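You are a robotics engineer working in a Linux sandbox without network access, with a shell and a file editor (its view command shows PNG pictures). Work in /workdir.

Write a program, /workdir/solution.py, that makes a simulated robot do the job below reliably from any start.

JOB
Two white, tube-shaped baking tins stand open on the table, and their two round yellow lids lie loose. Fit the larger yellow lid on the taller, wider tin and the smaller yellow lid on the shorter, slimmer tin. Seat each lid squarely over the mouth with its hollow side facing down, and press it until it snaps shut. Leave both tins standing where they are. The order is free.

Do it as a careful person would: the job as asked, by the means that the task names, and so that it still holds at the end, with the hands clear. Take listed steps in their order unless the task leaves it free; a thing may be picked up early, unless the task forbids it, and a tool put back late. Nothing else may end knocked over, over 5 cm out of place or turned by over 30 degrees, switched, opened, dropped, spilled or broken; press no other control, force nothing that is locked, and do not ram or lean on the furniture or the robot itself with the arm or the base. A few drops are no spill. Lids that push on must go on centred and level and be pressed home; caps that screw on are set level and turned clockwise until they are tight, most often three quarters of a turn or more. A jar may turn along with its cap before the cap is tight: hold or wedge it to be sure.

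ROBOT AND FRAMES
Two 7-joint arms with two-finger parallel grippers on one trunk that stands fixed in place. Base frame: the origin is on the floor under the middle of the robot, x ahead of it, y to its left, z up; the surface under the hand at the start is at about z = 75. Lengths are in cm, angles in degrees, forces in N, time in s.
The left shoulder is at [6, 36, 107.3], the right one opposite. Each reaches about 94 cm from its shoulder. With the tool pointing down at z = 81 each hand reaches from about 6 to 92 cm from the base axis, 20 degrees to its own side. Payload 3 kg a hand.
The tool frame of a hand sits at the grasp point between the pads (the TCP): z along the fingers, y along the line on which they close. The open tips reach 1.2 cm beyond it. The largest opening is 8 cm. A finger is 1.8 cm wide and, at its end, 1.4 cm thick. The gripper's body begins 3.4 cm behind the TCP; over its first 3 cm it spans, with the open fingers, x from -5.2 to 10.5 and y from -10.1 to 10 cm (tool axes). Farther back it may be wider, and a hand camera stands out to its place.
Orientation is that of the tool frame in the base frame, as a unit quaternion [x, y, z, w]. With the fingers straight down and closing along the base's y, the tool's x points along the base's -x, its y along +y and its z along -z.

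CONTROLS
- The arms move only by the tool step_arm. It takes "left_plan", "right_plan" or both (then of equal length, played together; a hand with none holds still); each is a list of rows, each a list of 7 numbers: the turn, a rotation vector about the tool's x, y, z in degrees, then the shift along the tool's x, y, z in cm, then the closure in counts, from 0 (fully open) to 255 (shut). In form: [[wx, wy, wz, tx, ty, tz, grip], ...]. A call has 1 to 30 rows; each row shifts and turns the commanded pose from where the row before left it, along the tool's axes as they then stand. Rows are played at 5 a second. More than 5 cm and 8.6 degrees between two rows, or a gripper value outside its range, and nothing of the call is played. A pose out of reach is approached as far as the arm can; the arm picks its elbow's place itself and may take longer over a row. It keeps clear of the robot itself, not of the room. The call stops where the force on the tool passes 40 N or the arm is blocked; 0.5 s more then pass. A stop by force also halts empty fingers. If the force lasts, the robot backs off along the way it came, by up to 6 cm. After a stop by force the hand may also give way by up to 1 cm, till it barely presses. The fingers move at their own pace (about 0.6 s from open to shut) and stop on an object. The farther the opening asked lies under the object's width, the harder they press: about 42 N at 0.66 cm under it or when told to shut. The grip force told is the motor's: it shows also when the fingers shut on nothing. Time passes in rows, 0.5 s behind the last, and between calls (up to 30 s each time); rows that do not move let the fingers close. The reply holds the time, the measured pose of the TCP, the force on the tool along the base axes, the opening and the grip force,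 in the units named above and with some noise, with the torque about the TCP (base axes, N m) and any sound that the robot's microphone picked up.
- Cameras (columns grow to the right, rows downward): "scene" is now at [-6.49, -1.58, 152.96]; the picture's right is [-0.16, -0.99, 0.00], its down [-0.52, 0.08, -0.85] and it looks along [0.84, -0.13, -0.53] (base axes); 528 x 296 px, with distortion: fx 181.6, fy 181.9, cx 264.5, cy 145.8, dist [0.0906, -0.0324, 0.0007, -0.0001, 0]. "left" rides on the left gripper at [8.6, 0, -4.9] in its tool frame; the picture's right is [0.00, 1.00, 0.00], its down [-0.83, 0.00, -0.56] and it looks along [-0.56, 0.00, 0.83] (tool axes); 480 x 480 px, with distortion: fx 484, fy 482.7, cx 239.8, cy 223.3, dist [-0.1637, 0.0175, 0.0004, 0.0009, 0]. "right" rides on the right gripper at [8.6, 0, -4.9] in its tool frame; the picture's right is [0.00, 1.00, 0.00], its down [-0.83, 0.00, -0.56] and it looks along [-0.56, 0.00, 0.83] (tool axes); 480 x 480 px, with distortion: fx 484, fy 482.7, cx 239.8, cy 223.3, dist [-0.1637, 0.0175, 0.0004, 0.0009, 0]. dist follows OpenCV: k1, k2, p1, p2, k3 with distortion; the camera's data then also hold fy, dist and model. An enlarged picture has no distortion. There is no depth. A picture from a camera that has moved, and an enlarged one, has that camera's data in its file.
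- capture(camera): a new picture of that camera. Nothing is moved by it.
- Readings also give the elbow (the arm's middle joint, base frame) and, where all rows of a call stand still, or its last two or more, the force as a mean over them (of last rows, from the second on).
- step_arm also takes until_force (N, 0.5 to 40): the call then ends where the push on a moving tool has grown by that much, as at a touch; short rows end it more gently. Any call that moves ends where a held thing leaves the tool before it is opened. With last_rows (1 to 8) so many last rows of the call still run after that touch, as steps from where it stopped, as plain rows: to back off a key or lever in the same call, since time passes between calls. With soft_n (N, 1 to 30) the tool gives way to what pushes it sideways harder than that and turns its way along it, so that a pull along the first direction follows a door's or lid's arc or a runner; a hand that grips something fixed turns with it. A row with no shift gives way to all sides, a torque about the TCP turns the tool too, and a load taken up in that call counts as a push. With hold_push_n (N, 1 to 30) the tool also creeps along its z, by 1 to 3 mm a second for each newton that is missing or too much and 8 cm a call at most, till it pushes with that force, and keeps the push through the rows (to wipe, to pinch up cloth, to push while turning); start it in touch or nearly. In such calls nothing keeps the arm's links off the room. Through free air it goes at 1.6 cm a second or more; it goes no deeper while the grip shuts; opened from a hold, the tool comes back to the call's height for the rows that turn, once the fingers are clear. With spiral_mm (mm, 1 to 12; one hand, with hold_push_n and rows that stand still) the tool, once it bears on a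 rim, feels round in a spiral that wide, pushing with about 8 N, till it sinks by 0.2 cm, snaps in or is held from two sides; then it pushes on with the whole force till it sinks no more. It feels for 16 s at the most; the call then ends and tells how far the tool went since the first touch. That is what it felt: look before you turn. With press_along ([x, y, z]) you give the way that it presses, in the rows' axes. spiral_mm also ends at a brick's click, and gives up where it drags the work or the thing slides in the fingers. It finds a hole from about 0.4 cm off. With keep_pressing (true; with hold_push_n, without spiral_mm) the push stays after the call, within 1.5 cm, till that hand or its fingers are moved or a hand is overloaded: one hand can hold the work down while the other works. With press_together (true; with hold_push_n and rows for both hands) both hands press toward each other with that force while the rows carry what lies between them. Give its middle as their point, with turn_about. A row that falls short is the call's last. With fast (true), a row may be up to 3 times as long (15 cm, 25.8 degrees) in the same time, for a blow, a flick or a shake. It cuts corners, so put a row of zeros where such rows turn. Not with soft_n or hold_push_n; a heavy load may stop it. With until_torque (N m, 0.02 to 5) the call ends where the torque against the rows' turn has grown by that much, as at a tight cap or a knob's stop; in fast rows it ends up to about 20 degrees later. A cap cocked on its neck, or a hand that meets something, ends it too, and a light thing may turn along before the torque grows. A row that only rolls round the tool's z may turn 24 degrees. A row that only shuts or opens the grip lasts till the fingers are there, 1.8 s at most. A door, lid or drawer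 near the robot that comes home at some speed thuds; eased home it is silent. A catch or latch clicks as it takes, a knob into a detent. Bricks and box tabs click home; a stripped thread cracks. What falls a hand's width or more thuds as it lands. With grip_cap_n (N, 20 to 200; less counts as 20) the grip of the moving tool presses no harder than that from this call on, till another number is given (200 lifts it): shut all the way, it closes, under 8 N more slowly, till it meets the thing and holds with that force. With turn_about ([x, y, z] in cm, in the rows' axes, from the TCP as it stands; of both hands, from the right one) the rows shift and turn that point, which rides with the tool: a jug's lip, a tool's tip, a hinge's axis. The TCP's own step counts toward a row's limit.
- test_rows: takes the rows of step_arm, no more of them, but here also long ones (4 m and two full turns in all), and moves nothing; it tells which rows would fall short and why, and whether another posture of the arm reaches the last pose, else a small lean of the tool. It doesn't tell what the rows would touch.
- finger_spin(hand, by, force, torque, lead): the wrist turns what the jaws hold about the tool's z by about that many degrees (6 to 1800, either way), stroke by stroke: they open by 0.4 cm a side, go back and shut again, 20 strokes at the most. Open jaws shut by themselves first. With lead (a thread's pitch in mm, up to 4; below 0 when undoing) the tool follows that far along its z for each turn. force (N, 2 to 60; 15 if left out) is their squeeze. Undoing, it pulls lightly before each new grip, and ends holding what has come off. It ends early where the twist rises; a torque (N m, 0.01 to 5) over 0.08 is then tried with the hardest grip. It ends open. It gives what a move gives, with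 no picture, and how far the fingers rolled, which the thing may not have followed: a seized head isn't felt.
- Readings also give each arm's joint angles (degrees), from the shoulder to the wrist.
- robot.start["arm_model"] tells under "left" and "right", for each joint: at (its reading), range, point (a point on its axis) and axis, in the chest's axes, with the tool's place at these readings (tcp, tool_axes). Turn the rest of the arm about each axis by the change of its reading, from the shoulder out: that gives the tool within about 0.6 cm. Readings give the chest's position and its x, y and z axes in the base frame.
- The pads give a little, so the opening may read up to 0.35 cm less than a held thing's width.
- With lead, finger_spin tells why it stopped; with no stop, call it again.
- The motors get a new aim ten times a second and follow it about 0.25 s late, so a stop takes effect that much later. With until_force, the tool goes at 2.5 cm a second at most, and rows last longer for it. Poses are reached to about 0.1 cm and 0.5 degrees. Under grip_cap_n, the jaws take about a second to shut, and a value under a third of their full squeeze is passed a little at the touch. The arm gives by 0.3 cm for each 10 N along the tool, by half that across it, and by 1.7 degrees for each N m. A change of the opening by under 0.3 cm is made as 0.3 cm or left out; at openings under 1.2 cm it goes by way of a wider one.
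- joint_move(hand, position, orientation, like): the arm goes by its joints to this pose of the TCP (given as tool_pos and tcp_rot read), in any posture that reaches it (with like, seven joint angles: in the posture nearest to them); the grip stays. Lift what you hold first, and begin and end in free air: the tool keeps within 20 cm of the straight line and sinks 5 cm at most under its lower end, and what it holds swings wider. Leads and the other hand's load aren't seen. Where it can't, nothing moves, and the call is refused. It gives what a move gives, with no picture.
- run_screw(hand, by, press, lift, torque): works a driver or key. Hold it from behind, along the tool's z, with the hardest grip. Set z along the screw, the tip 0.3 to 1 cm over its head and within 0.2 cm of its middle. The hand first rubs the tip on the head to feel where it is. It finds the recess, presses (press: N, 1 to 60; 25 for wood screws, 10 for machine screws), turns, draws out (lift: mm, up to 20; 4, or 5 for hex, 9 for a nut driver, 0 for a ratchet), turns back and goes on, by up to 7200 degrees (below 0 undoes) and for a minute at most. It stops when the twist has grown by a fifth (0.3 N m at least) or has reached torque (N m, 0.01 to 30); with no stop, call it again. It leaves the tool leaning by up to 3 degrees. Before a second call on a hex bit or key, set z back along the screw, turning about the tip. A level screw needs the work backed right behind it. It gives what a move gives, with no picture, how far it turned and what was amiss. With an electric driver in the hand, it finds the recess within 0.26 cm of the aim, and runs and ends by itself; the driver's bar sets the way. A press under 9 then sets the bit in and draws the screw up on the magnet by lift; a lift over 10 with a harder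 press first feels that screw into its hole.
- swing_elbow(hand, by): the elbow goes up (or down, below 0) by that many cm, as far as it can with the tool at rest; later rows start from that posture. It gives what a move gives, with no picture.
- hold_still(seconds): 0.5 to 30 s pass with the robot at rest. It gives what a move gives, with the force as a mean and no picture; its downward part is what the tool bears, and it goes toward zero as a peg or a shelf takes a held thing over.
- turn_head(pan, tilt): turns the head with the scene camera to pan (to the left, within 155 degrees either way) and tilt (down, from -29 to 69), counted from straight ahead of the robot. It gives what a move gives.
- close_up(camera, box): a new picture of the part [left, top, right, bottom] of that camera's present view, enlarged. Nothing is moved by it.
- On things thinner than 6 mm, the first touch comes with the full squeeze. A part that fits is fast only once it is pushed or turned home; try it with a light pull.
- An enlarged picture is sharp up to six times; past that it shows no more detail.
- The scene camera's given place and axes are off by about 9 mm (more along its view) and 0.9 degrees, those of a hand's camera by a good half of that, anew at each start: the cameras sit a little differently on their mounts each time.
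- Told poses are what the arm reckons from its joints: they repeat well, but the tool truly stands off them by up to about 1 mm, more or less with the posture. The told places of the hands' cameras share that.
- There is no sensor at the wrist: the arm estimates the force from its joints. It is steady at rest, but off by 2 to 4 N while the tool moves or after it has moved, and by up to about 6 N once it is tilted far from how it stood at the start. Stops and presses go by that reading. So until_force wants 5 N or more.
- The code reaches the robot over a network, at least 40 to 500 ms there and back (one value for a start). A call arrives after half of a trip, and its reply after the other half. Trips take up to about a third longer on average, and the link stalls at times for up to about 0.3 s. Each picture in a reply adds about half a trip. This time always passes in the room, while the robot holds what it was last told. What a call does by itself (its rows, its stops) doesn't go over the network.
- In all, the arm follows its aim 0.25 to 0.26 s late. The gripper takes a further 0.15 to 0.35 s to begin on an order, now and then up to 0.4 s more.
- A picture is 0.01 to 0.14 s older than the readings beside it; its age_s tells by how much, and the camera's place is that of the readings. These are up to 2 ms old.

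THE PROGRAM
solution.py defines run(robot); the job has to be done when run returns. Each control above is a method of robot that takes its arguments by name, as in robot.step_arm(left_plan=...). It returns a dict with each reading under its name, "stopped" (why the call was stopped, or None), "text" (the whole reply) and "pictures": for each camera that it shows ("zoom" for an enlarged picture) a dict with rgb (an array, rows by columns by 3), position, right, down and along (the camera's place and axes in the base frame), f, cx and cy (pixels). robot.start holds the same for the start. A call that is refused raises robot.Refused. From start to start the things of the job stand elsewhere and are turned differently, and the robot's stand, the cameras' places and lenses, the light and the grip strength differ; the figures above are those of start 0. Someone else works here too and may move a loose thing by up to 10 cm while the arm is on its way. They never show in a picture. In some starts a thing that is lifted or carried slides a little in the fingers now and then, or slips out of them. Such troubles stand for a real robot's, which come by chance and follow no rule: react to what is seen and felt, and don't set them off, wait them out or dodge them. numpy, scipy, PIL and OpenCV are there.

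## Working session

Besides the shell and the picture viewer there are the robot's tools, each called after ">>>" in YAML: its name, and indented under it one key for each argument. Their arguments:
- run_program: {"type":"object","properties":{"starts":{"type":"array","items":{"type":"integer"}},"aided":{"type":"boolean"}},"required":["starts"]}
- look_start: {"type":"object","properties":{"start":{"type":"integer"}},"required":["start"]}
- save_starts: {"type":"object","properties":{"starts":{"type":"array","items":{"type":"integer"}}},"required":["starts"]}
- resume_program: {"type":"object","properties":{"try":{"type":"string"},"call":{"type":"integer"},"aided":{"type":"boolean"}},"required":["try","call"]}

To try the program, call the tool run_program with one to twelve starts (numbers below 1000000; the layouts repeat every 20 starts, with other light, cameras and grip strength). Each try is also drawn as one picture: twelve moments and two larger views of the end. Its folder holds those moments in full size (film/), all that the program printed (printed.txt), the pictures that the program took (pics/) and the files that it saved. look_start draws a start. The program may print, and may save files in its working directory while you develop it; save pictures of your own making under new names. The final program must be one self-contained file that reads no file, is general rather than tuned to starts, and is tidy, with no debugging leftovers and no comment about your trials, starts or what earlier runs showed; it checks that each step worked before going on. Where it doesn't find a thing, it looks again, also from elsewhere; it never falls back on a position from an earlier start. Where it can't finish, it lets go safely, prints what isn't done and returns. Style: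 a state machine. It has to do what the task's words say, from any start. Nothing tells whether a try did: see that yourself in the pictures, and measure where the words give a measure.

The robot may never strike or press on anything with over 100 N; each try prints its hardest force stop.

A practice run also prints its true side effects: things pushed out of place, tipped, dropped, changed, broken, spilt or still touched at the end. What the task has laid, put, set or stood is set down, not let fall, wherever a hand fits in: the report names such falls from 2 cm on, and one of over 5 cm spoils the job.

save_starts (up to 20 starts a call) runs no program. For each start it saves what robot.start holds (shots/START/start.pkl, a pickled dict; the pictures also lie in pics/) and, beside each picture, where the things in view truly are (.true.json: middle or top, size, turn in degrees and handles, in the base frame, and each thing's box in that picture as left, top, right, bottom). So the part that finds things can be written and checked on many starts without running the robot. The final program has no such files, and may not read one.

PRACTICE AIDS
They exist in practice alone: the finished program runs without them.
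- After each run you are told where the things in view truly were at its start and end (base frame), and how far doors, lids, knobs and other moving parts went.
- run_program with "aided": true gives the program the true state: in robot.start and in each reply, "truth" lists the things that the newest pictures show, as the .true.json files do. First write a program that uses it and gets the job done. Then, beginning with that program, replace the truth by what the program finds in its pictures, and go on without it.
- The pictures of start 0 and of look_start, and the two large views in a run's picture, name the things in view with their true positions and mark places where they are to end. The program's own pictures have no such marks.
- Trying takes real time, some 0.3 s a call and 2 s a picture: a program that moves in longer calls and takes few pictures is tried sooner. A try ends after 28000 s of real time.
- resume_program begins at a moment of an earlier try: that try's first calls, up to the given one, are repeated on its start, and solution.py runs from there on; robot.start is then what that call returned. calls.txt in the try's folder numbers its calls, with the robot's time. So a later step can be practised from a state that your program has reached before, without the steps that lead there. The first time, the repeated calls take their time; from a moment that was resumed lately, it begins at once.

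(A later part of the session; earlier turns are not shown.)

View /tmp/m.png

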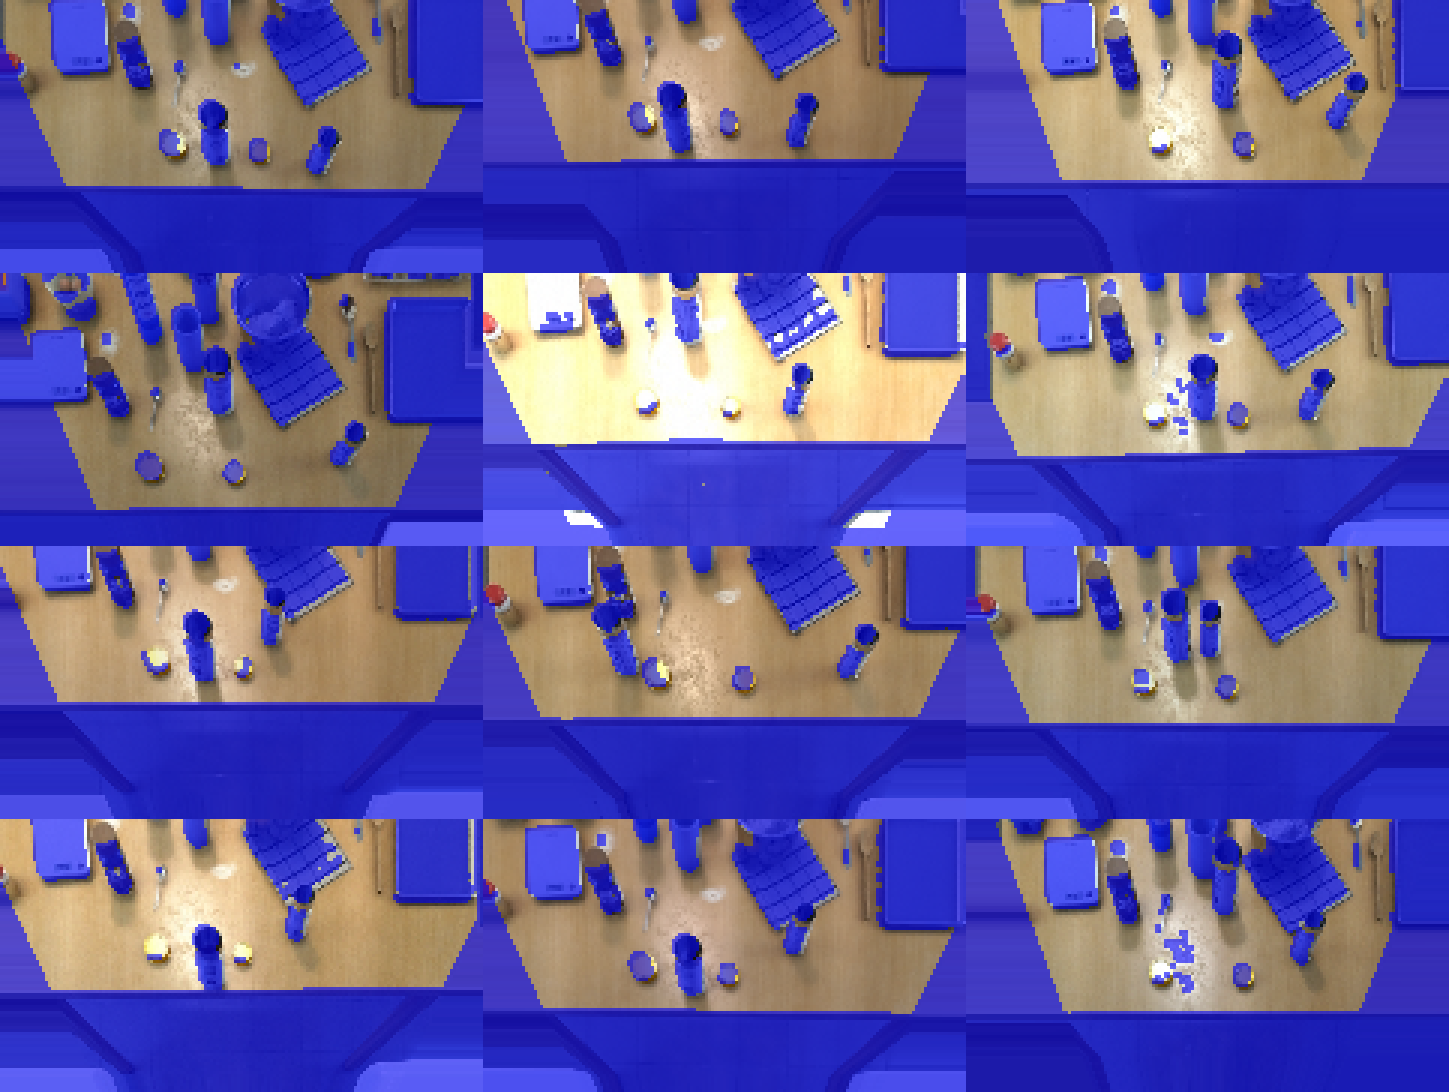

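```bash
cd /workdir && ls && cat src/a_base.py src/b_vision.py
```

```text
__pycache__
dev
final.py
pics
runs
shots
solution.py
src
start0
"""Fit the two yellow lids on their tins and press them home.

The job is a state machine (class Job). Lengths are in cm, angles in degrees, places in the base frame.
A lid's pose is [x, y, z, lean about x, lean about y] of its middle.
"""
from collections import Counter, namedtuple
from dataclasses import dataclass
from enum import Enum, auto
from itertools import product

import cv2
import numpy as np
from scipy.ndimage import gaussian_filter1d
from scipy.spatial.transform import Rotation

UP = np.array([0.0, 0.0, 1.0])
TABLE = 75.0
LID_HEIGHT = 1.8


@dataclass(frozen=True)
class Kind:
    """The measures of one tin and its lid."""
    name: str
    height: float       # of the tin
    radius: float       # of the tin's neck, outside
    mouth: float        # of the tin's neck, inside
    skirt: float        # radius of the lid as a camera sees it
    lid: float          # radius of the lid as a finger meets it

    @property
    def rim(self):
        return TABLE + self.height


LARGE = Kind("large", 12.6, 3.9, 3.763, 4.01, 4.3)
SMALL = Kind("small", 10.0, 3.0, 2.911, 3.157, 3.4)


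# ---------------------------------------------------------------- geometry

def heading(yaw):
    return np.array([np.cos(np.radians(yaw)), np.sin(np.radians(yaw)), 0.0])


def yaw_of(vector):
    return np.degrees(np.arctan2(vector[1], vector[0]))


def at_height(point, z):
    return np.array([point[0], point[1], z])


def apart(a, b):
    """The distance between two places, seen from above."""
    return np.hypot(a[0] - b[0], a[1] - b[1])


def circle(centre, radius, count):
    return centre + radius * heading_table(count)


def heading_table(count):
    angles = np.arange(count) * 2 * np.pi / count
    return np.column_stack([np.cos(angles), np.sin(angles), np.zeros(count)])


def posed(points, pose):
    return Rotation.from_rotvec([pose[3], pose[4], 0], degrees=True).apply(points) + pose[:3]


def axis_of(pose):
    return posed(UP, pose) - pose[:3]


def lean_of(pose):
    return np.hypot(pose[3], pose[4])


def pose_from(centre, axis):
    hinge = np.cross(UP, axis)
    sine = np.linalg.norm(hinge)
    return np.r_[centre, hinge[:2] / max(sine, 1e-9) * np.degrees(np.arctan2(sine, axis[2]))]


def solve(residual, prior, spread, tolerance, start=None):
    """Least squares about a prior guess; residuals far beyond the tolerance count for little."""
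    prior, spread = np.asarray(prior, float), np.asarray(spread, float)
    unit = np.eye(len(prior))
    u = np.zeros(len(prior)) if start is None else (start - prior) / spread
    for _ in range(12):
        r = residual(prior + u * spread)
        slope = np.column_stack([(residual(prior + (u + 1e-3 * e) * spread) - r) / 1e-3 for e in unit])
        weighted = slope.T / (1 + (r / tolerance) ** 2) / (2 * tolerance) ** 2
        step = np.linalg.solve(weighted @ slope + unit, weighted @ r + u)
        u -= step
        if np.abs(step * spread).max() < 2e-3:
            break
    return prior + u * spread, residual(prior + u * spread)


# ---------------------------------------------------------------- seeing

class View:
    """A picture with its camera. The mount is the camera's shift and turn off its told place."""

    def __init__(self, picture, mount=(0.0,) * 6):
        self.rgb = picture["rgb"].astype(np.float32)
        self.told = np.array(picture["position"]), np.array([picture[k] for k in ("right", "down", "along")])
        self.lens = np.array([[picture["f"], 0, picture["cx"]],
                              [0, picture.get("fy", picture["f"]), picture["cy"]], [0, 0, 1.0]])
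        self.distortion = np.array(picture.get("dist", np.zeros(5)), float)
        self.position, self.axes = self.placed(np.array(mount))

    def placed(self, mount):
        position, axes = self.told
        return position + mount[:3] @ axes, Rotation.from_rotvec(mount[3:6], degrees=True).as_matrix().T @ axes

    def ideal(self, points):
        """Places in the picture of a lens of unit length without distortion."""
        local = (points - self.position) @ self.axes.T
        return local[..., :2] / np.maximum(local[..., 2:], 1e-3)

    def project(self, points):
        x, y = np.moveaxis(self.ideal(points), -1, 0)
        k1, k2, p1, p2, k3 = self.distortion
        r2 = np.minimum(x * x + y * y, 2.0)
        gain = 1 + r2 * (k1 + r2 * (k2 + r2 * k3))
        bent = np.stack([x * gain + 2 * p1 * x * y + p2 * (r2 + 2 * x * x),
                         y * gain + p1 * (r2 + 2 * y * y) + 2 * p2 * x * y], -1)
        return bent * np.diag(self.lens)[:2] + self.lens[:2, 2]

    def rays(self, pixels):
        """The lines of sight through pixels, in the camera's axes."""
        ideal = cv2.undistortPointsIter(np.array(pixels, float).reshape(-1, 1, 2), self.lens, self.distortion,
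                                        None, None, (cv2.TERM_CRITERIA_COUNT, 20, 0))[:, 0]
        return np.column_stack([ideal, np.ones(len(ideal))])

    def shows(self, pixels, margin=3):
        size = np.array(self.rgb.shape[1::-1])
        return ((pixels >= margin) & (pixels <= size - 1 - margin)).all(-1)

    def depth(self, point):
        return max((point - self.position) @ self.axes[2], 1.0)

    def scale(self, point):
        """Pixels per cm at a point."""
        return self.lens[0, 0] / self.depth(point)

    def yellowness(self):
        """From 0 for all that is no more yellow than the table's wood to 1 for a lid."""
        red, green, blue = np.moveaxis(cv2.GaussianBlur(self.rgb, (0, 0), 0.7), -1, 0)
        chroma = (green - blue) / (green + blue + 30)
        wood = chroma[(red > green) & (green > blue) & (chroma < 0.36)]
        return np.clip((chroma - np.float32(np.median(wood) if wood.size else 0.2) - 0.02) / 0.2, 0, 1)


def on_plane(position, axes, rays, z):
    directions = rays @ axes
    return position + directions * ((z - position[2]) / np.minimum(directions[:, 2], -1e-3))[:, None]


def sample(channel, pixels):
    grid = pixels.reshape(len(pixels), -1, 2).astype(np.float32)
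    values = cv2.remap(channel, grid, None, cv2.INTER_LINEAR, borderMode=cv2.BORDER_REPLICATE)
    return values.reshape(pixels.shape[:-1] + channel.shape[2:])


def trace_edges(channel, contour, reach, outermost=False):
    """Where a channel falls most steeply, going outward across a closed contour of pixels.

    Gives the pixels of those edges, the contour's normals and the steepness.
    """
    tangents = np.roll(contour, -1, 0) - np.roll(contour, 1, 0)
    tangents /= np.linalg.norm(tangents, axis=1)[:, None] + 1e-9
    normals = tangents[:, ::-1] * [1, -1]
    normals *= np.sign(((contour - contour.mean(0)) * normals).sum())
    reach = max(reach, 2.5)
    steps = np.arange(-np.ceil(reach) - 2, np.ceil(reach) + 2.1, 0.5)
    lines = contour[:, None] + steps[:, None] * normals[:, None]
    profiles = np.mean([sample(channel, lines + k * tangents[:, None]) for k in range(-2, 3)], axis=0)
    if outermost:
        profiles = np.maximum.accumulate(profiles[:, ::-1], axis=1)[:, ::-1]
    fall = -gaussian_filter1d(profiles, 1.7, order=1, axis=1)
    best = (fall * np.exp(-0.2 * (steps / reach) ** 2) * (np.abs(steps) <= reach)).argmax(1).clip(1, len(steps) - 2)
    before, peak, after = (fall[np.arange(len(best)), best + k] for k in (-1, 0, 1))
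    offset = steps[best] + 0.5 * np.clip(0.5 * (before - after) / np.minimum(before - 2 * peak + after, -1e-9), -1, 1)
    return contour + offset[:, None] * normals, normals, peak


def mouth_scores(view, centre, radius, span, step, clear=None):
    """For level places about a centre: how much a dark disc of this radius stands out there (1 at best)."""
    border = int((radius + 1) / step)
    xs, ys = (np.arange(-int(s / step) - border, int(s / step) + border + 1) * step for s in span)
    places = centre + np.stack(np.broadcast_arrays(xs[:, None], ys[None, :], 0.0), -1)
    pixels = view.project(places)
    light = cv2.GaussianBlur(sample(np.log(view.rgb.mean(2) + 15), pixels), (0, 0), 0.8)
    seen = view.shows(pixels) if clear is None else view.shows(pixels) & (sample(clear, pixels) > 0.5)

    def shifted(image, offset):
        i, j = border + np.rint(offset[:2] / step).astype(int)
        return image[i:i + len(xs) - 2 * border, j:j + len(ys) - 2 * border]

    total, count = 0.0, 0
    for direction in heading_table(32):
        outer, inner = direction * (radius + 0.1 + step), direction * (radius - 0.15 - 2 * step)
        both = shifted(seen, outer) & shifted(seen, inner)
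        total = total + both * np.clip(2 * (shifted(light, outer) - shifted(light, inner)), -1, 1)
        count = count + both
    return shifted(places, np.zeros(2)), total / np.maximum(count, 32 if clear is None else 12)


def label_score(view, kind, centre):
    """How much a tin standing here would have a white side under a darker mouth (1 at best)."""
    facing = yaw_of(view.position - centre)
    side = np.array([[at_height(centre + kind.radius * heading(facing + turn), z)
                      for z in np.linspace(TABLE + 1.5, kind.rim - 3, 8)] for turn in range(-45, 46, 9)])
    pixels = view.project(side)
    colours = sample(view.rgb, pixels)[view.shows(pixels)]
    if len(colours) < 10:
        return 0.0
    inside = sample(view.rgb, view.project(circle(centre, 0.6 * kind.mouth, 16))[None])[0]
    white = (np.ptp(colours, axis=1) < 0.3 * colours.max(1)) & (colours.mean(1) > 1.8 * np.median(inside.mean(1)))
    return white.mean()


def find_tins(view, kind, centre, span):
    """The places of open tins of a kind within a span (x, y) about a centre, each with a score."""
    places, scores = mouth_scores(view, at_height(centre, kind.rim), kind.mouth, span, 0.25)
    scores = cv2.GaussianBlur(scores, (0, 0), 1.0)
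    peaks = (scores == cv2.dilate(scores, np.ones((17, 17)))) & (scores > 0.45)
    return [(score * min(1.0, 0.3 + label_score(view, kind, place)), place)
            for score, place in zip(scores[peaks], places[peaks])]


Mouth = namedtuple("Mouth", "centre view rays")


def fit_mouth(view, kind, guess, span, scales=(1.0,), clear=None):
    """The inner edge of a tin's rim near a guess, or None. Only pixels that are marked clear are used."""
    trials = [(mouth_scores(view, guess, kind.mouth * s, (span, span), 0.1, clear), s) for s in scales]
    (places, scores), scale = max(trials, key=lambda trial: trial[0][1].max())
    if scores.max() < 0.45:
        return None
    shape = np.r_[places.reshape(-1, 3)[scores.argmax(), :2], kind.mouth * scale]
    darkness = -np.log(view.rgb[:, :, 2] + 15)
    for reach in (0.3, 0.15, 0.1):
        centre = at_height(shape, guess[2])
        contour = view.project(circle(centre, shape[2], 90))
        edges, _, steepness = trace_edges(darkness, contour, reach * view.scale(centre))
        seen = view.shows(contour)
        if clear is not None:
            seen &= sample(clear, contour[None])[0] > 0.5
        if seen.sum() < 20:
            return None
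        rays = view.rays(edges[seen & (steepness >= 0.3 * np.median(steepness[seen]))])
        points = on_plane(view.position, view.axes, rays, guess[2])[:, :2]
        shape, errors = solve(lambda s: np.linalg.norm(points - s[:2], axis=1) - s[2],
                              np.r_[shape[:2], kind.mouth * scale], [1, 1, 0.1 if len(scales) > 1 else 0.02], reach / 4)
    good = np.abs(errors) < 0.07
    return Mouth(at_height(shape, guess[2]), view, rays[good]) if good.sum() > 0.6 * seen.sum() else None


def calibrate(mouths, kind):
    """A hand camera's mount and a tin's place from several views of its mouth, with the worst view's misfit."""
    def errors(x):
        return [np.linalg.norm(on_plane(*m.view.placed(x[:6]), m.rays, x[8])[:, :2] - x[6:8], axis=1) - kind.mouth
                for m in mouths]

    x = prior = np.r_[np.zeros(6), mouths[0].centre[:2], kind.rim]
    for tolerance in (0.3, 0.025):
        x, _ = solve(lambda x: np.concatenate(errors(x)), prior, [0.3, 0.3, 0.55, 0.33, 0.33, 0.33, 5, 5, 0.04],
                     tolerance, x)
    return x[:6], at_height(x[6:8], kind.rim), max(np.median(np.abs(e)) for e in errors(x))


def lid_points(kind):
    """Points on a lid's bead and rounded shoulder, about its middle."""
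    shoulder = [(kind.skirt - 0.2 + 0.2 * np.cos(a), LID_HEIGHT - 0.2 + 0.2 * np.sin(a)) for a in (0, 0.5, 1.0, 1.5)]
    return np.vstack([circle((z - LID_HEIGHT / 2) * UP, r, 96) for r, z in [(kind.skirt + 0.075, 0.07)] + shoulder])


def outline(view, points, pose, count=90):
    """Evenly spaced points of a lid that form its outline in a view, in the lid's own frame."""
    ideal = view.ideal(posed(points, pose))
    hull = cv2.convexHull(ideal.astype(np.float32), returnPoints=False)[:, 0]
    hull = np.r_[hull, hull[0]]
    way = np.r_[0, np.cumsum(np.linalg.norm(np.diff(ideal[hull], axis=0), axis=1))]
    marks = np.linspace(0, way[-1], count, endpoint=False)
    return np.column_stack([np.interp(marks, way, coordinate) for coordinate in points[hull].T])


Lid = namedtuple("Lid", "pose support")


def fit_lid(view, yellow, kind, prior, spread, start=None, reaches=(0.4, 0.2, 0.1)):
    """A lid's pose from the edges of its outline; the support is the share of the outline that they bear out."""
    points = lid_points(kind)
    pose = prior if start is None else start
    for reach in reaches:
        model = outline(view, points, pose)
        contour, scale = view.project(posed(model, pose)), view.scale(pose[:3])
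        edges, normals, steepness = trace_edges(yellow, contour, reach * scale, outermost=True)
        seen = view.shows(contour)
        use = seen & (steepness > 0.03)
        if use.sum() < 12:
            return Lid(pose, 0.0)
        model, edges, normals = model[use], edges[use], normals[use]
        pose, errors = solve(lambda p: ((view.project(posed(model, p)) - edges) * normals).sum(1) / scale,
                             prior, spread, max(reach / 3, 0.4 / scale), pose)
    return Lid(pose, (np.abs(errors) < max(0.07, 1.0 / scale)).sum() / max(seen.sum(), 30))


def yellow_patches(view, yellow):
    """The border pixels of each patch that is as yellow as a lid, the largest first."""
    mask = cv2.morphologyEx((yellow > 0.55).astype(np.uint8), cv2.MORPH_CLOSE, np.ones((3, 3)))
    borders = [c[:, 0] for c in cv2.findContours(mask, cv2.RETR_EXTERNAL, cv2.CHAIN_APPROX_NONE)[0]]
    borders.sort(key=lambda border: -cv2.contourArea(cv2.convexHull(border)))
    return [border for border in borders[:6] if cv2.contourArea(cv2.convexHull(border)) > 80]


def fit_patch(view, yellow, kind, border, prior, spread):
    """A lid's pose from how far a yellow patch extends each way, refined on the edges."""
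    ways = heading_table(24)[:, :2]
    extents = view.rays(border)[:, :2] @ ways.T
    whole = view.shows(border[extents.argmax(0)], 2)
    points, depth, pose = lid_points(kind), view.depth(prior[:3]), prior
    for tolerance in (0.4, 0.12):
        pose, _ = solve(lambda p: ((view.ideal(posed(points, p)) @ ways.T).max(0) - extents.max(0))[whole] * depth,
                        prior, spread, tolerance, pose)
    return fit_lid(view, yellow, kind, prior, spread, pose)


def find_lids(view, kind, tins, slack):
    """The lids of a kind in a view, the surest first. The slack is how far off their height may seem.

    Each yellow patch is taken for what explains it best: either lid, on the table or on a tin, level or leaning.
    """
    yellow, found = view.yellowness(), []
    for border in yellow_patches(view, yellow):
        middle, half_width = cv2.minEnclosingCircle(border.astype(np.float32))
        readings = []
        for which, tin in product((LARGE, SMALL), [None, *tins]):
            z = TABLE + LID_HEIGHT / 2 if tin is None else tin[2]
            centre = on_plane(view.position, view.axes, view.rays([middle]), z)[0]
            if tin is not None and apart(centre, tin) > 6:
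                continue
            if 0.6 < half_width / view.scale(centre) / which.skirt < 1.5:
                for lean, doubt in ((0.5, 0.0), (12.0, 0.12)):
                    lid = fit_patch(view, yellow, which, border, np.r_[centre, 0, 0], [3, 3, slack / 3, lean, lean])
                    if abs(lid.pose[2] - z) < slack:
                        readings.append((lid.support - doubt, which, lid))
        if readings:
            _, which, lid = max(readings, key=lambda reading: reading[0])
            if which is kind and lid.support > 0.35:
                found.append(lid)
    return sorted(found, key=lambda lid: -lid.support)
```

```bash
cd /workdir && cat src/c_arm.py
```

```text
# ---------------------------------------------------------------- moving

OPEN, SHUT = 0, 255
CAMERA = np.array([8.6, 0.0, -4.9])     # in the tool frame
TIP = 1.2                               # how far the fingers reach beyond the TCP
TRAVEL = 96.0                           # a height of the TCP that passes over all on the table


class Interrupted(Exception):
    """A move ended for another reason than a touch that was asked for."""


class Pose(namedtuple("Pose", "place yaw tilt")):
    """The fingers point down, raised toward the yaw by the tilt; the camera rides behind them and looks that way."""

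    @property
    def rotation(self):
        ahead, tilt = heading(self.yaw), np.radians(self.tilt)
        z = np.sin(tilt) * ahead - np.cos(tilt) * UP
        x = -np.cos(tilt) * ahead - np.sin(tilt) * UP
        return np.column_stack([x, np.cross(z, x), z])

    def shifted(self, by):
        return self._replace(place=self.place + by)

    def at(self, z):
        return self._replace(place=at_height(self.place, z))


def bringing(tool_point, target, yaw, tilt):
    """The pose that brings a point that rides with the tool to a target."""
    pose = Pose(np.asarray(target, float), yaw, tilt)
    return pose.shifted(-pose.rotation @ tool_point)


def lowest_tip(tilt):
    """The point of the fingertips, in the tool frame, that comes down first."""
    return np.array([0.85 * np.sign(tilt), 0, TIP])


def viewing(target, yaw, tilt, distance, angle=31.0):
    """The pose from which the hand's camera sees a target at an angle off the fingers' direction."""
    sight = np.array([-np.sin(np.radians(angle)), 0, np.cos(np.radians(angle))])
    return bringing(CAMERA + distance * sight, target, yaw, tilt)


def shell(*spans):
    """Points on the faces of a box."""
    grid = np.stack(np.meshgrid(*[np.linspace(a, b, int((b - a) / 1.2) + 2) for a, b in spans], indexing="ij"), -1)
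    outer = np.ones(grid.shape[:3], bool)
    outer[1:-1, 1:-1, 1:-1] = False
    return grid[outer]


BODY = np.vstack([shell((-3.2, 3.2), (-10.2, 10.2), (-10, -3.4)), shell((-5.3, 5), (-5.5, 5.5), (-16, -5.5)),
                  shell((3, 10.6), (-3, 3), (-12, -3.4)), shell((-5, 5), (-5, 5), (-27, -16))])
FINGER = shell((-1.1, 1.1), (0, 2.6), (-3.4, TIP))
Post = namedtuple("Post", "centre radius top")


def clearance(pose, opening, posts):
    """The least room between the hand and some upright round things."""
    finger = FINGER + [0, opening / 2, 0]
    points = np.vstack([BODY, finger, finger * [1, -1, 1]]) @ pose.rotation.T + pose.place
    return min((np.maximum(np.linalg.norm(points[:, :2] - post.centre[:2], axis=1) - post.radius,
                           points[:, 2] - post.top).min() for post in posts), default=np.inf)


class Arm:
    def __init__(self, robot, side):
        self.robot, self.side = robot, side
        self.sign = 1 if side == "left" else -1
        self.shoulder = np.array(robot.start["chest position"]) + [6, 36 * self.sign, 0]
        self.mount = np.zeros(6)
        self.closure = OPEN
        self.snapped = False
        self.reply = robot.start
        self.aim = Pose(self.place, 0.0, 0.0)
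        self.aim_here()

    @property
    def place(self):
        return np.array(self.reply[self.side + "_tool_pos"])

    @property
    def rotation(self):
        return Rotation.from_quat(self.reply[self.side + "_tcp_rot"]).as_matrix()

    @property
    def width(self):
        return self.reply[self.side + "_width"]

    @property
    def squeeze(self):
        return self.reply[self.side + "_grip_force"]

    @property
    def error(self):
        """How far the hand stands off its aim."""
        return self.place - self.aim.place

    def bearing(self, point):
        return yaw_of(point - self.shoulder)

    def reaches(self, pose):
        """Whether the wrist is within the length of upper arm and forearm, with a little to spare."""
        z = pose.rotation[:, 2]
        wrist = pose.place - 20.7 * z - self.shoulder
        return np.hypot(wrist @ z, np.linalg.norm(wrist - (wrist @ z) * z) - 8.8) < 70.9

    def aim_here(self):
        """Take the measured pose as the commanded one, as the robot does after a stop."""
        self.aim_rotation = rotation = self.rotation
        yaw = self.aim.yaw + (yaw_of(rotation[:, 1]) - 90 - self.aim.yaw + 180) % 360 - 180
        tilt = np.degrees(np.arctan2(rotation[:, 2] @ heading(yaw), -rotation[2, 2]))
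        self.aim = Pose(self.place, yaw, tilt)

    def play(self, rows, **options):
        """Play rows; tell whether they ended at the touch that was asked for."""
        for first in range(0, len(rows), 30):
            self.reply = self.robot.step_arm(**{self.side + "_plan": rows[first:first + 30]}, **options)
            self.snapped |= any(line.startswith("heard") and "snap" in line for line in self.reply["text"].split("\n"))
            if self.reply["stopped"]:
                self.aim_here()
                if "as was asked" in self.reply["stopped"]:
                    return True
                raise Interrupted(self.reply["stopped"])
        return False

    def move(self, *poses, step=4.0, turn=7.5, **options):
        """Go through poses in straight lines; tell whether a touch ended the move."""
        rows = []
        for goal in poses:
            start = self.aim
            angle = np.hypot(goal.yaw - start.yaw, goal.tilt - start.tilt)
            count = int(max(np.linalg.norm(goal.place - start.place) / step, angle / turn)) + 1
            for share in np.arange(1, count + 1) / count:
                pose = Pose(*(a + (b - a) * share for a, b in zip(start, goal)))
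                twist = Rotation.from_matrix(self.aim_rotation.T @ pose.rotation).as_rotvec(degrees=True)
                shift = self.aim_rotation.T @ (pose.place - self.aim.place)
                rows.append([*twist.tolist(), *shift.tolist(), self.closure])
                self.aim, self.aim_rotation = pose, pose.rotation
        touched = self.play(rows, **options)
        if not touched and np.linalg.norm(self.error) > 2.0:
            self.aim_here()
            raise Interrupted("the hand fell short of its aim")
        return touched

    def descend(self, pose, step=1.0):
        """Go down to a pose that should be free, feeling for anything in the way."""
        if self.move(pose, step=step, until_force=8):
            raise Interrupted("the hand met something on its way down")

    def travel(self, pose):
        """Go up, across and down to a pose that lies above the tins."""
        level = max(TRAVEL, min(pose.place[2], self.aim.place[2]))
        stops = [self.aim.at(level)] if self.aim.place[2] < level - 0.1 else []
        if pose.place[2] < level:
            stops.append(pose.at(level))
        self.move(*stops, pose)

    def grip(self, closure, **options):
        self.closure = closure
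        self.play([[0, 0, 0, 0, 0, 0, closure]] * 2, **options)

    def park(self):
        """Stand aside, out of the head's view of the table."""
        pose = Pose(np.array([48, 52 * self.sign, 110.0]), 0.0, 0.0)
        if np.linalg.norm(pose.place - self.aim.place) > 1:
            self.travel(pose)

    def look(self):
        return View(self.robot.capture(camera=self.side)["pictures"][self.side], self.mount)

    def look_closely(self, target, radius):
        """An enlarged picture of what lies within a radius of a target."""
        view = self.look()
        size = np.array(view.rgb.shape[1::-1]) - 1.0
        half = min(radius * view.scale(target), size.min() / 2)
        middle = np.clip(view.project(target), half, size - half)
        box = np.r_[middle - half, middle + half].tolist()
        return View(self.robot.close_up(camera=self.side, box=box)["pictures"]["zoom"], self.mount)
```

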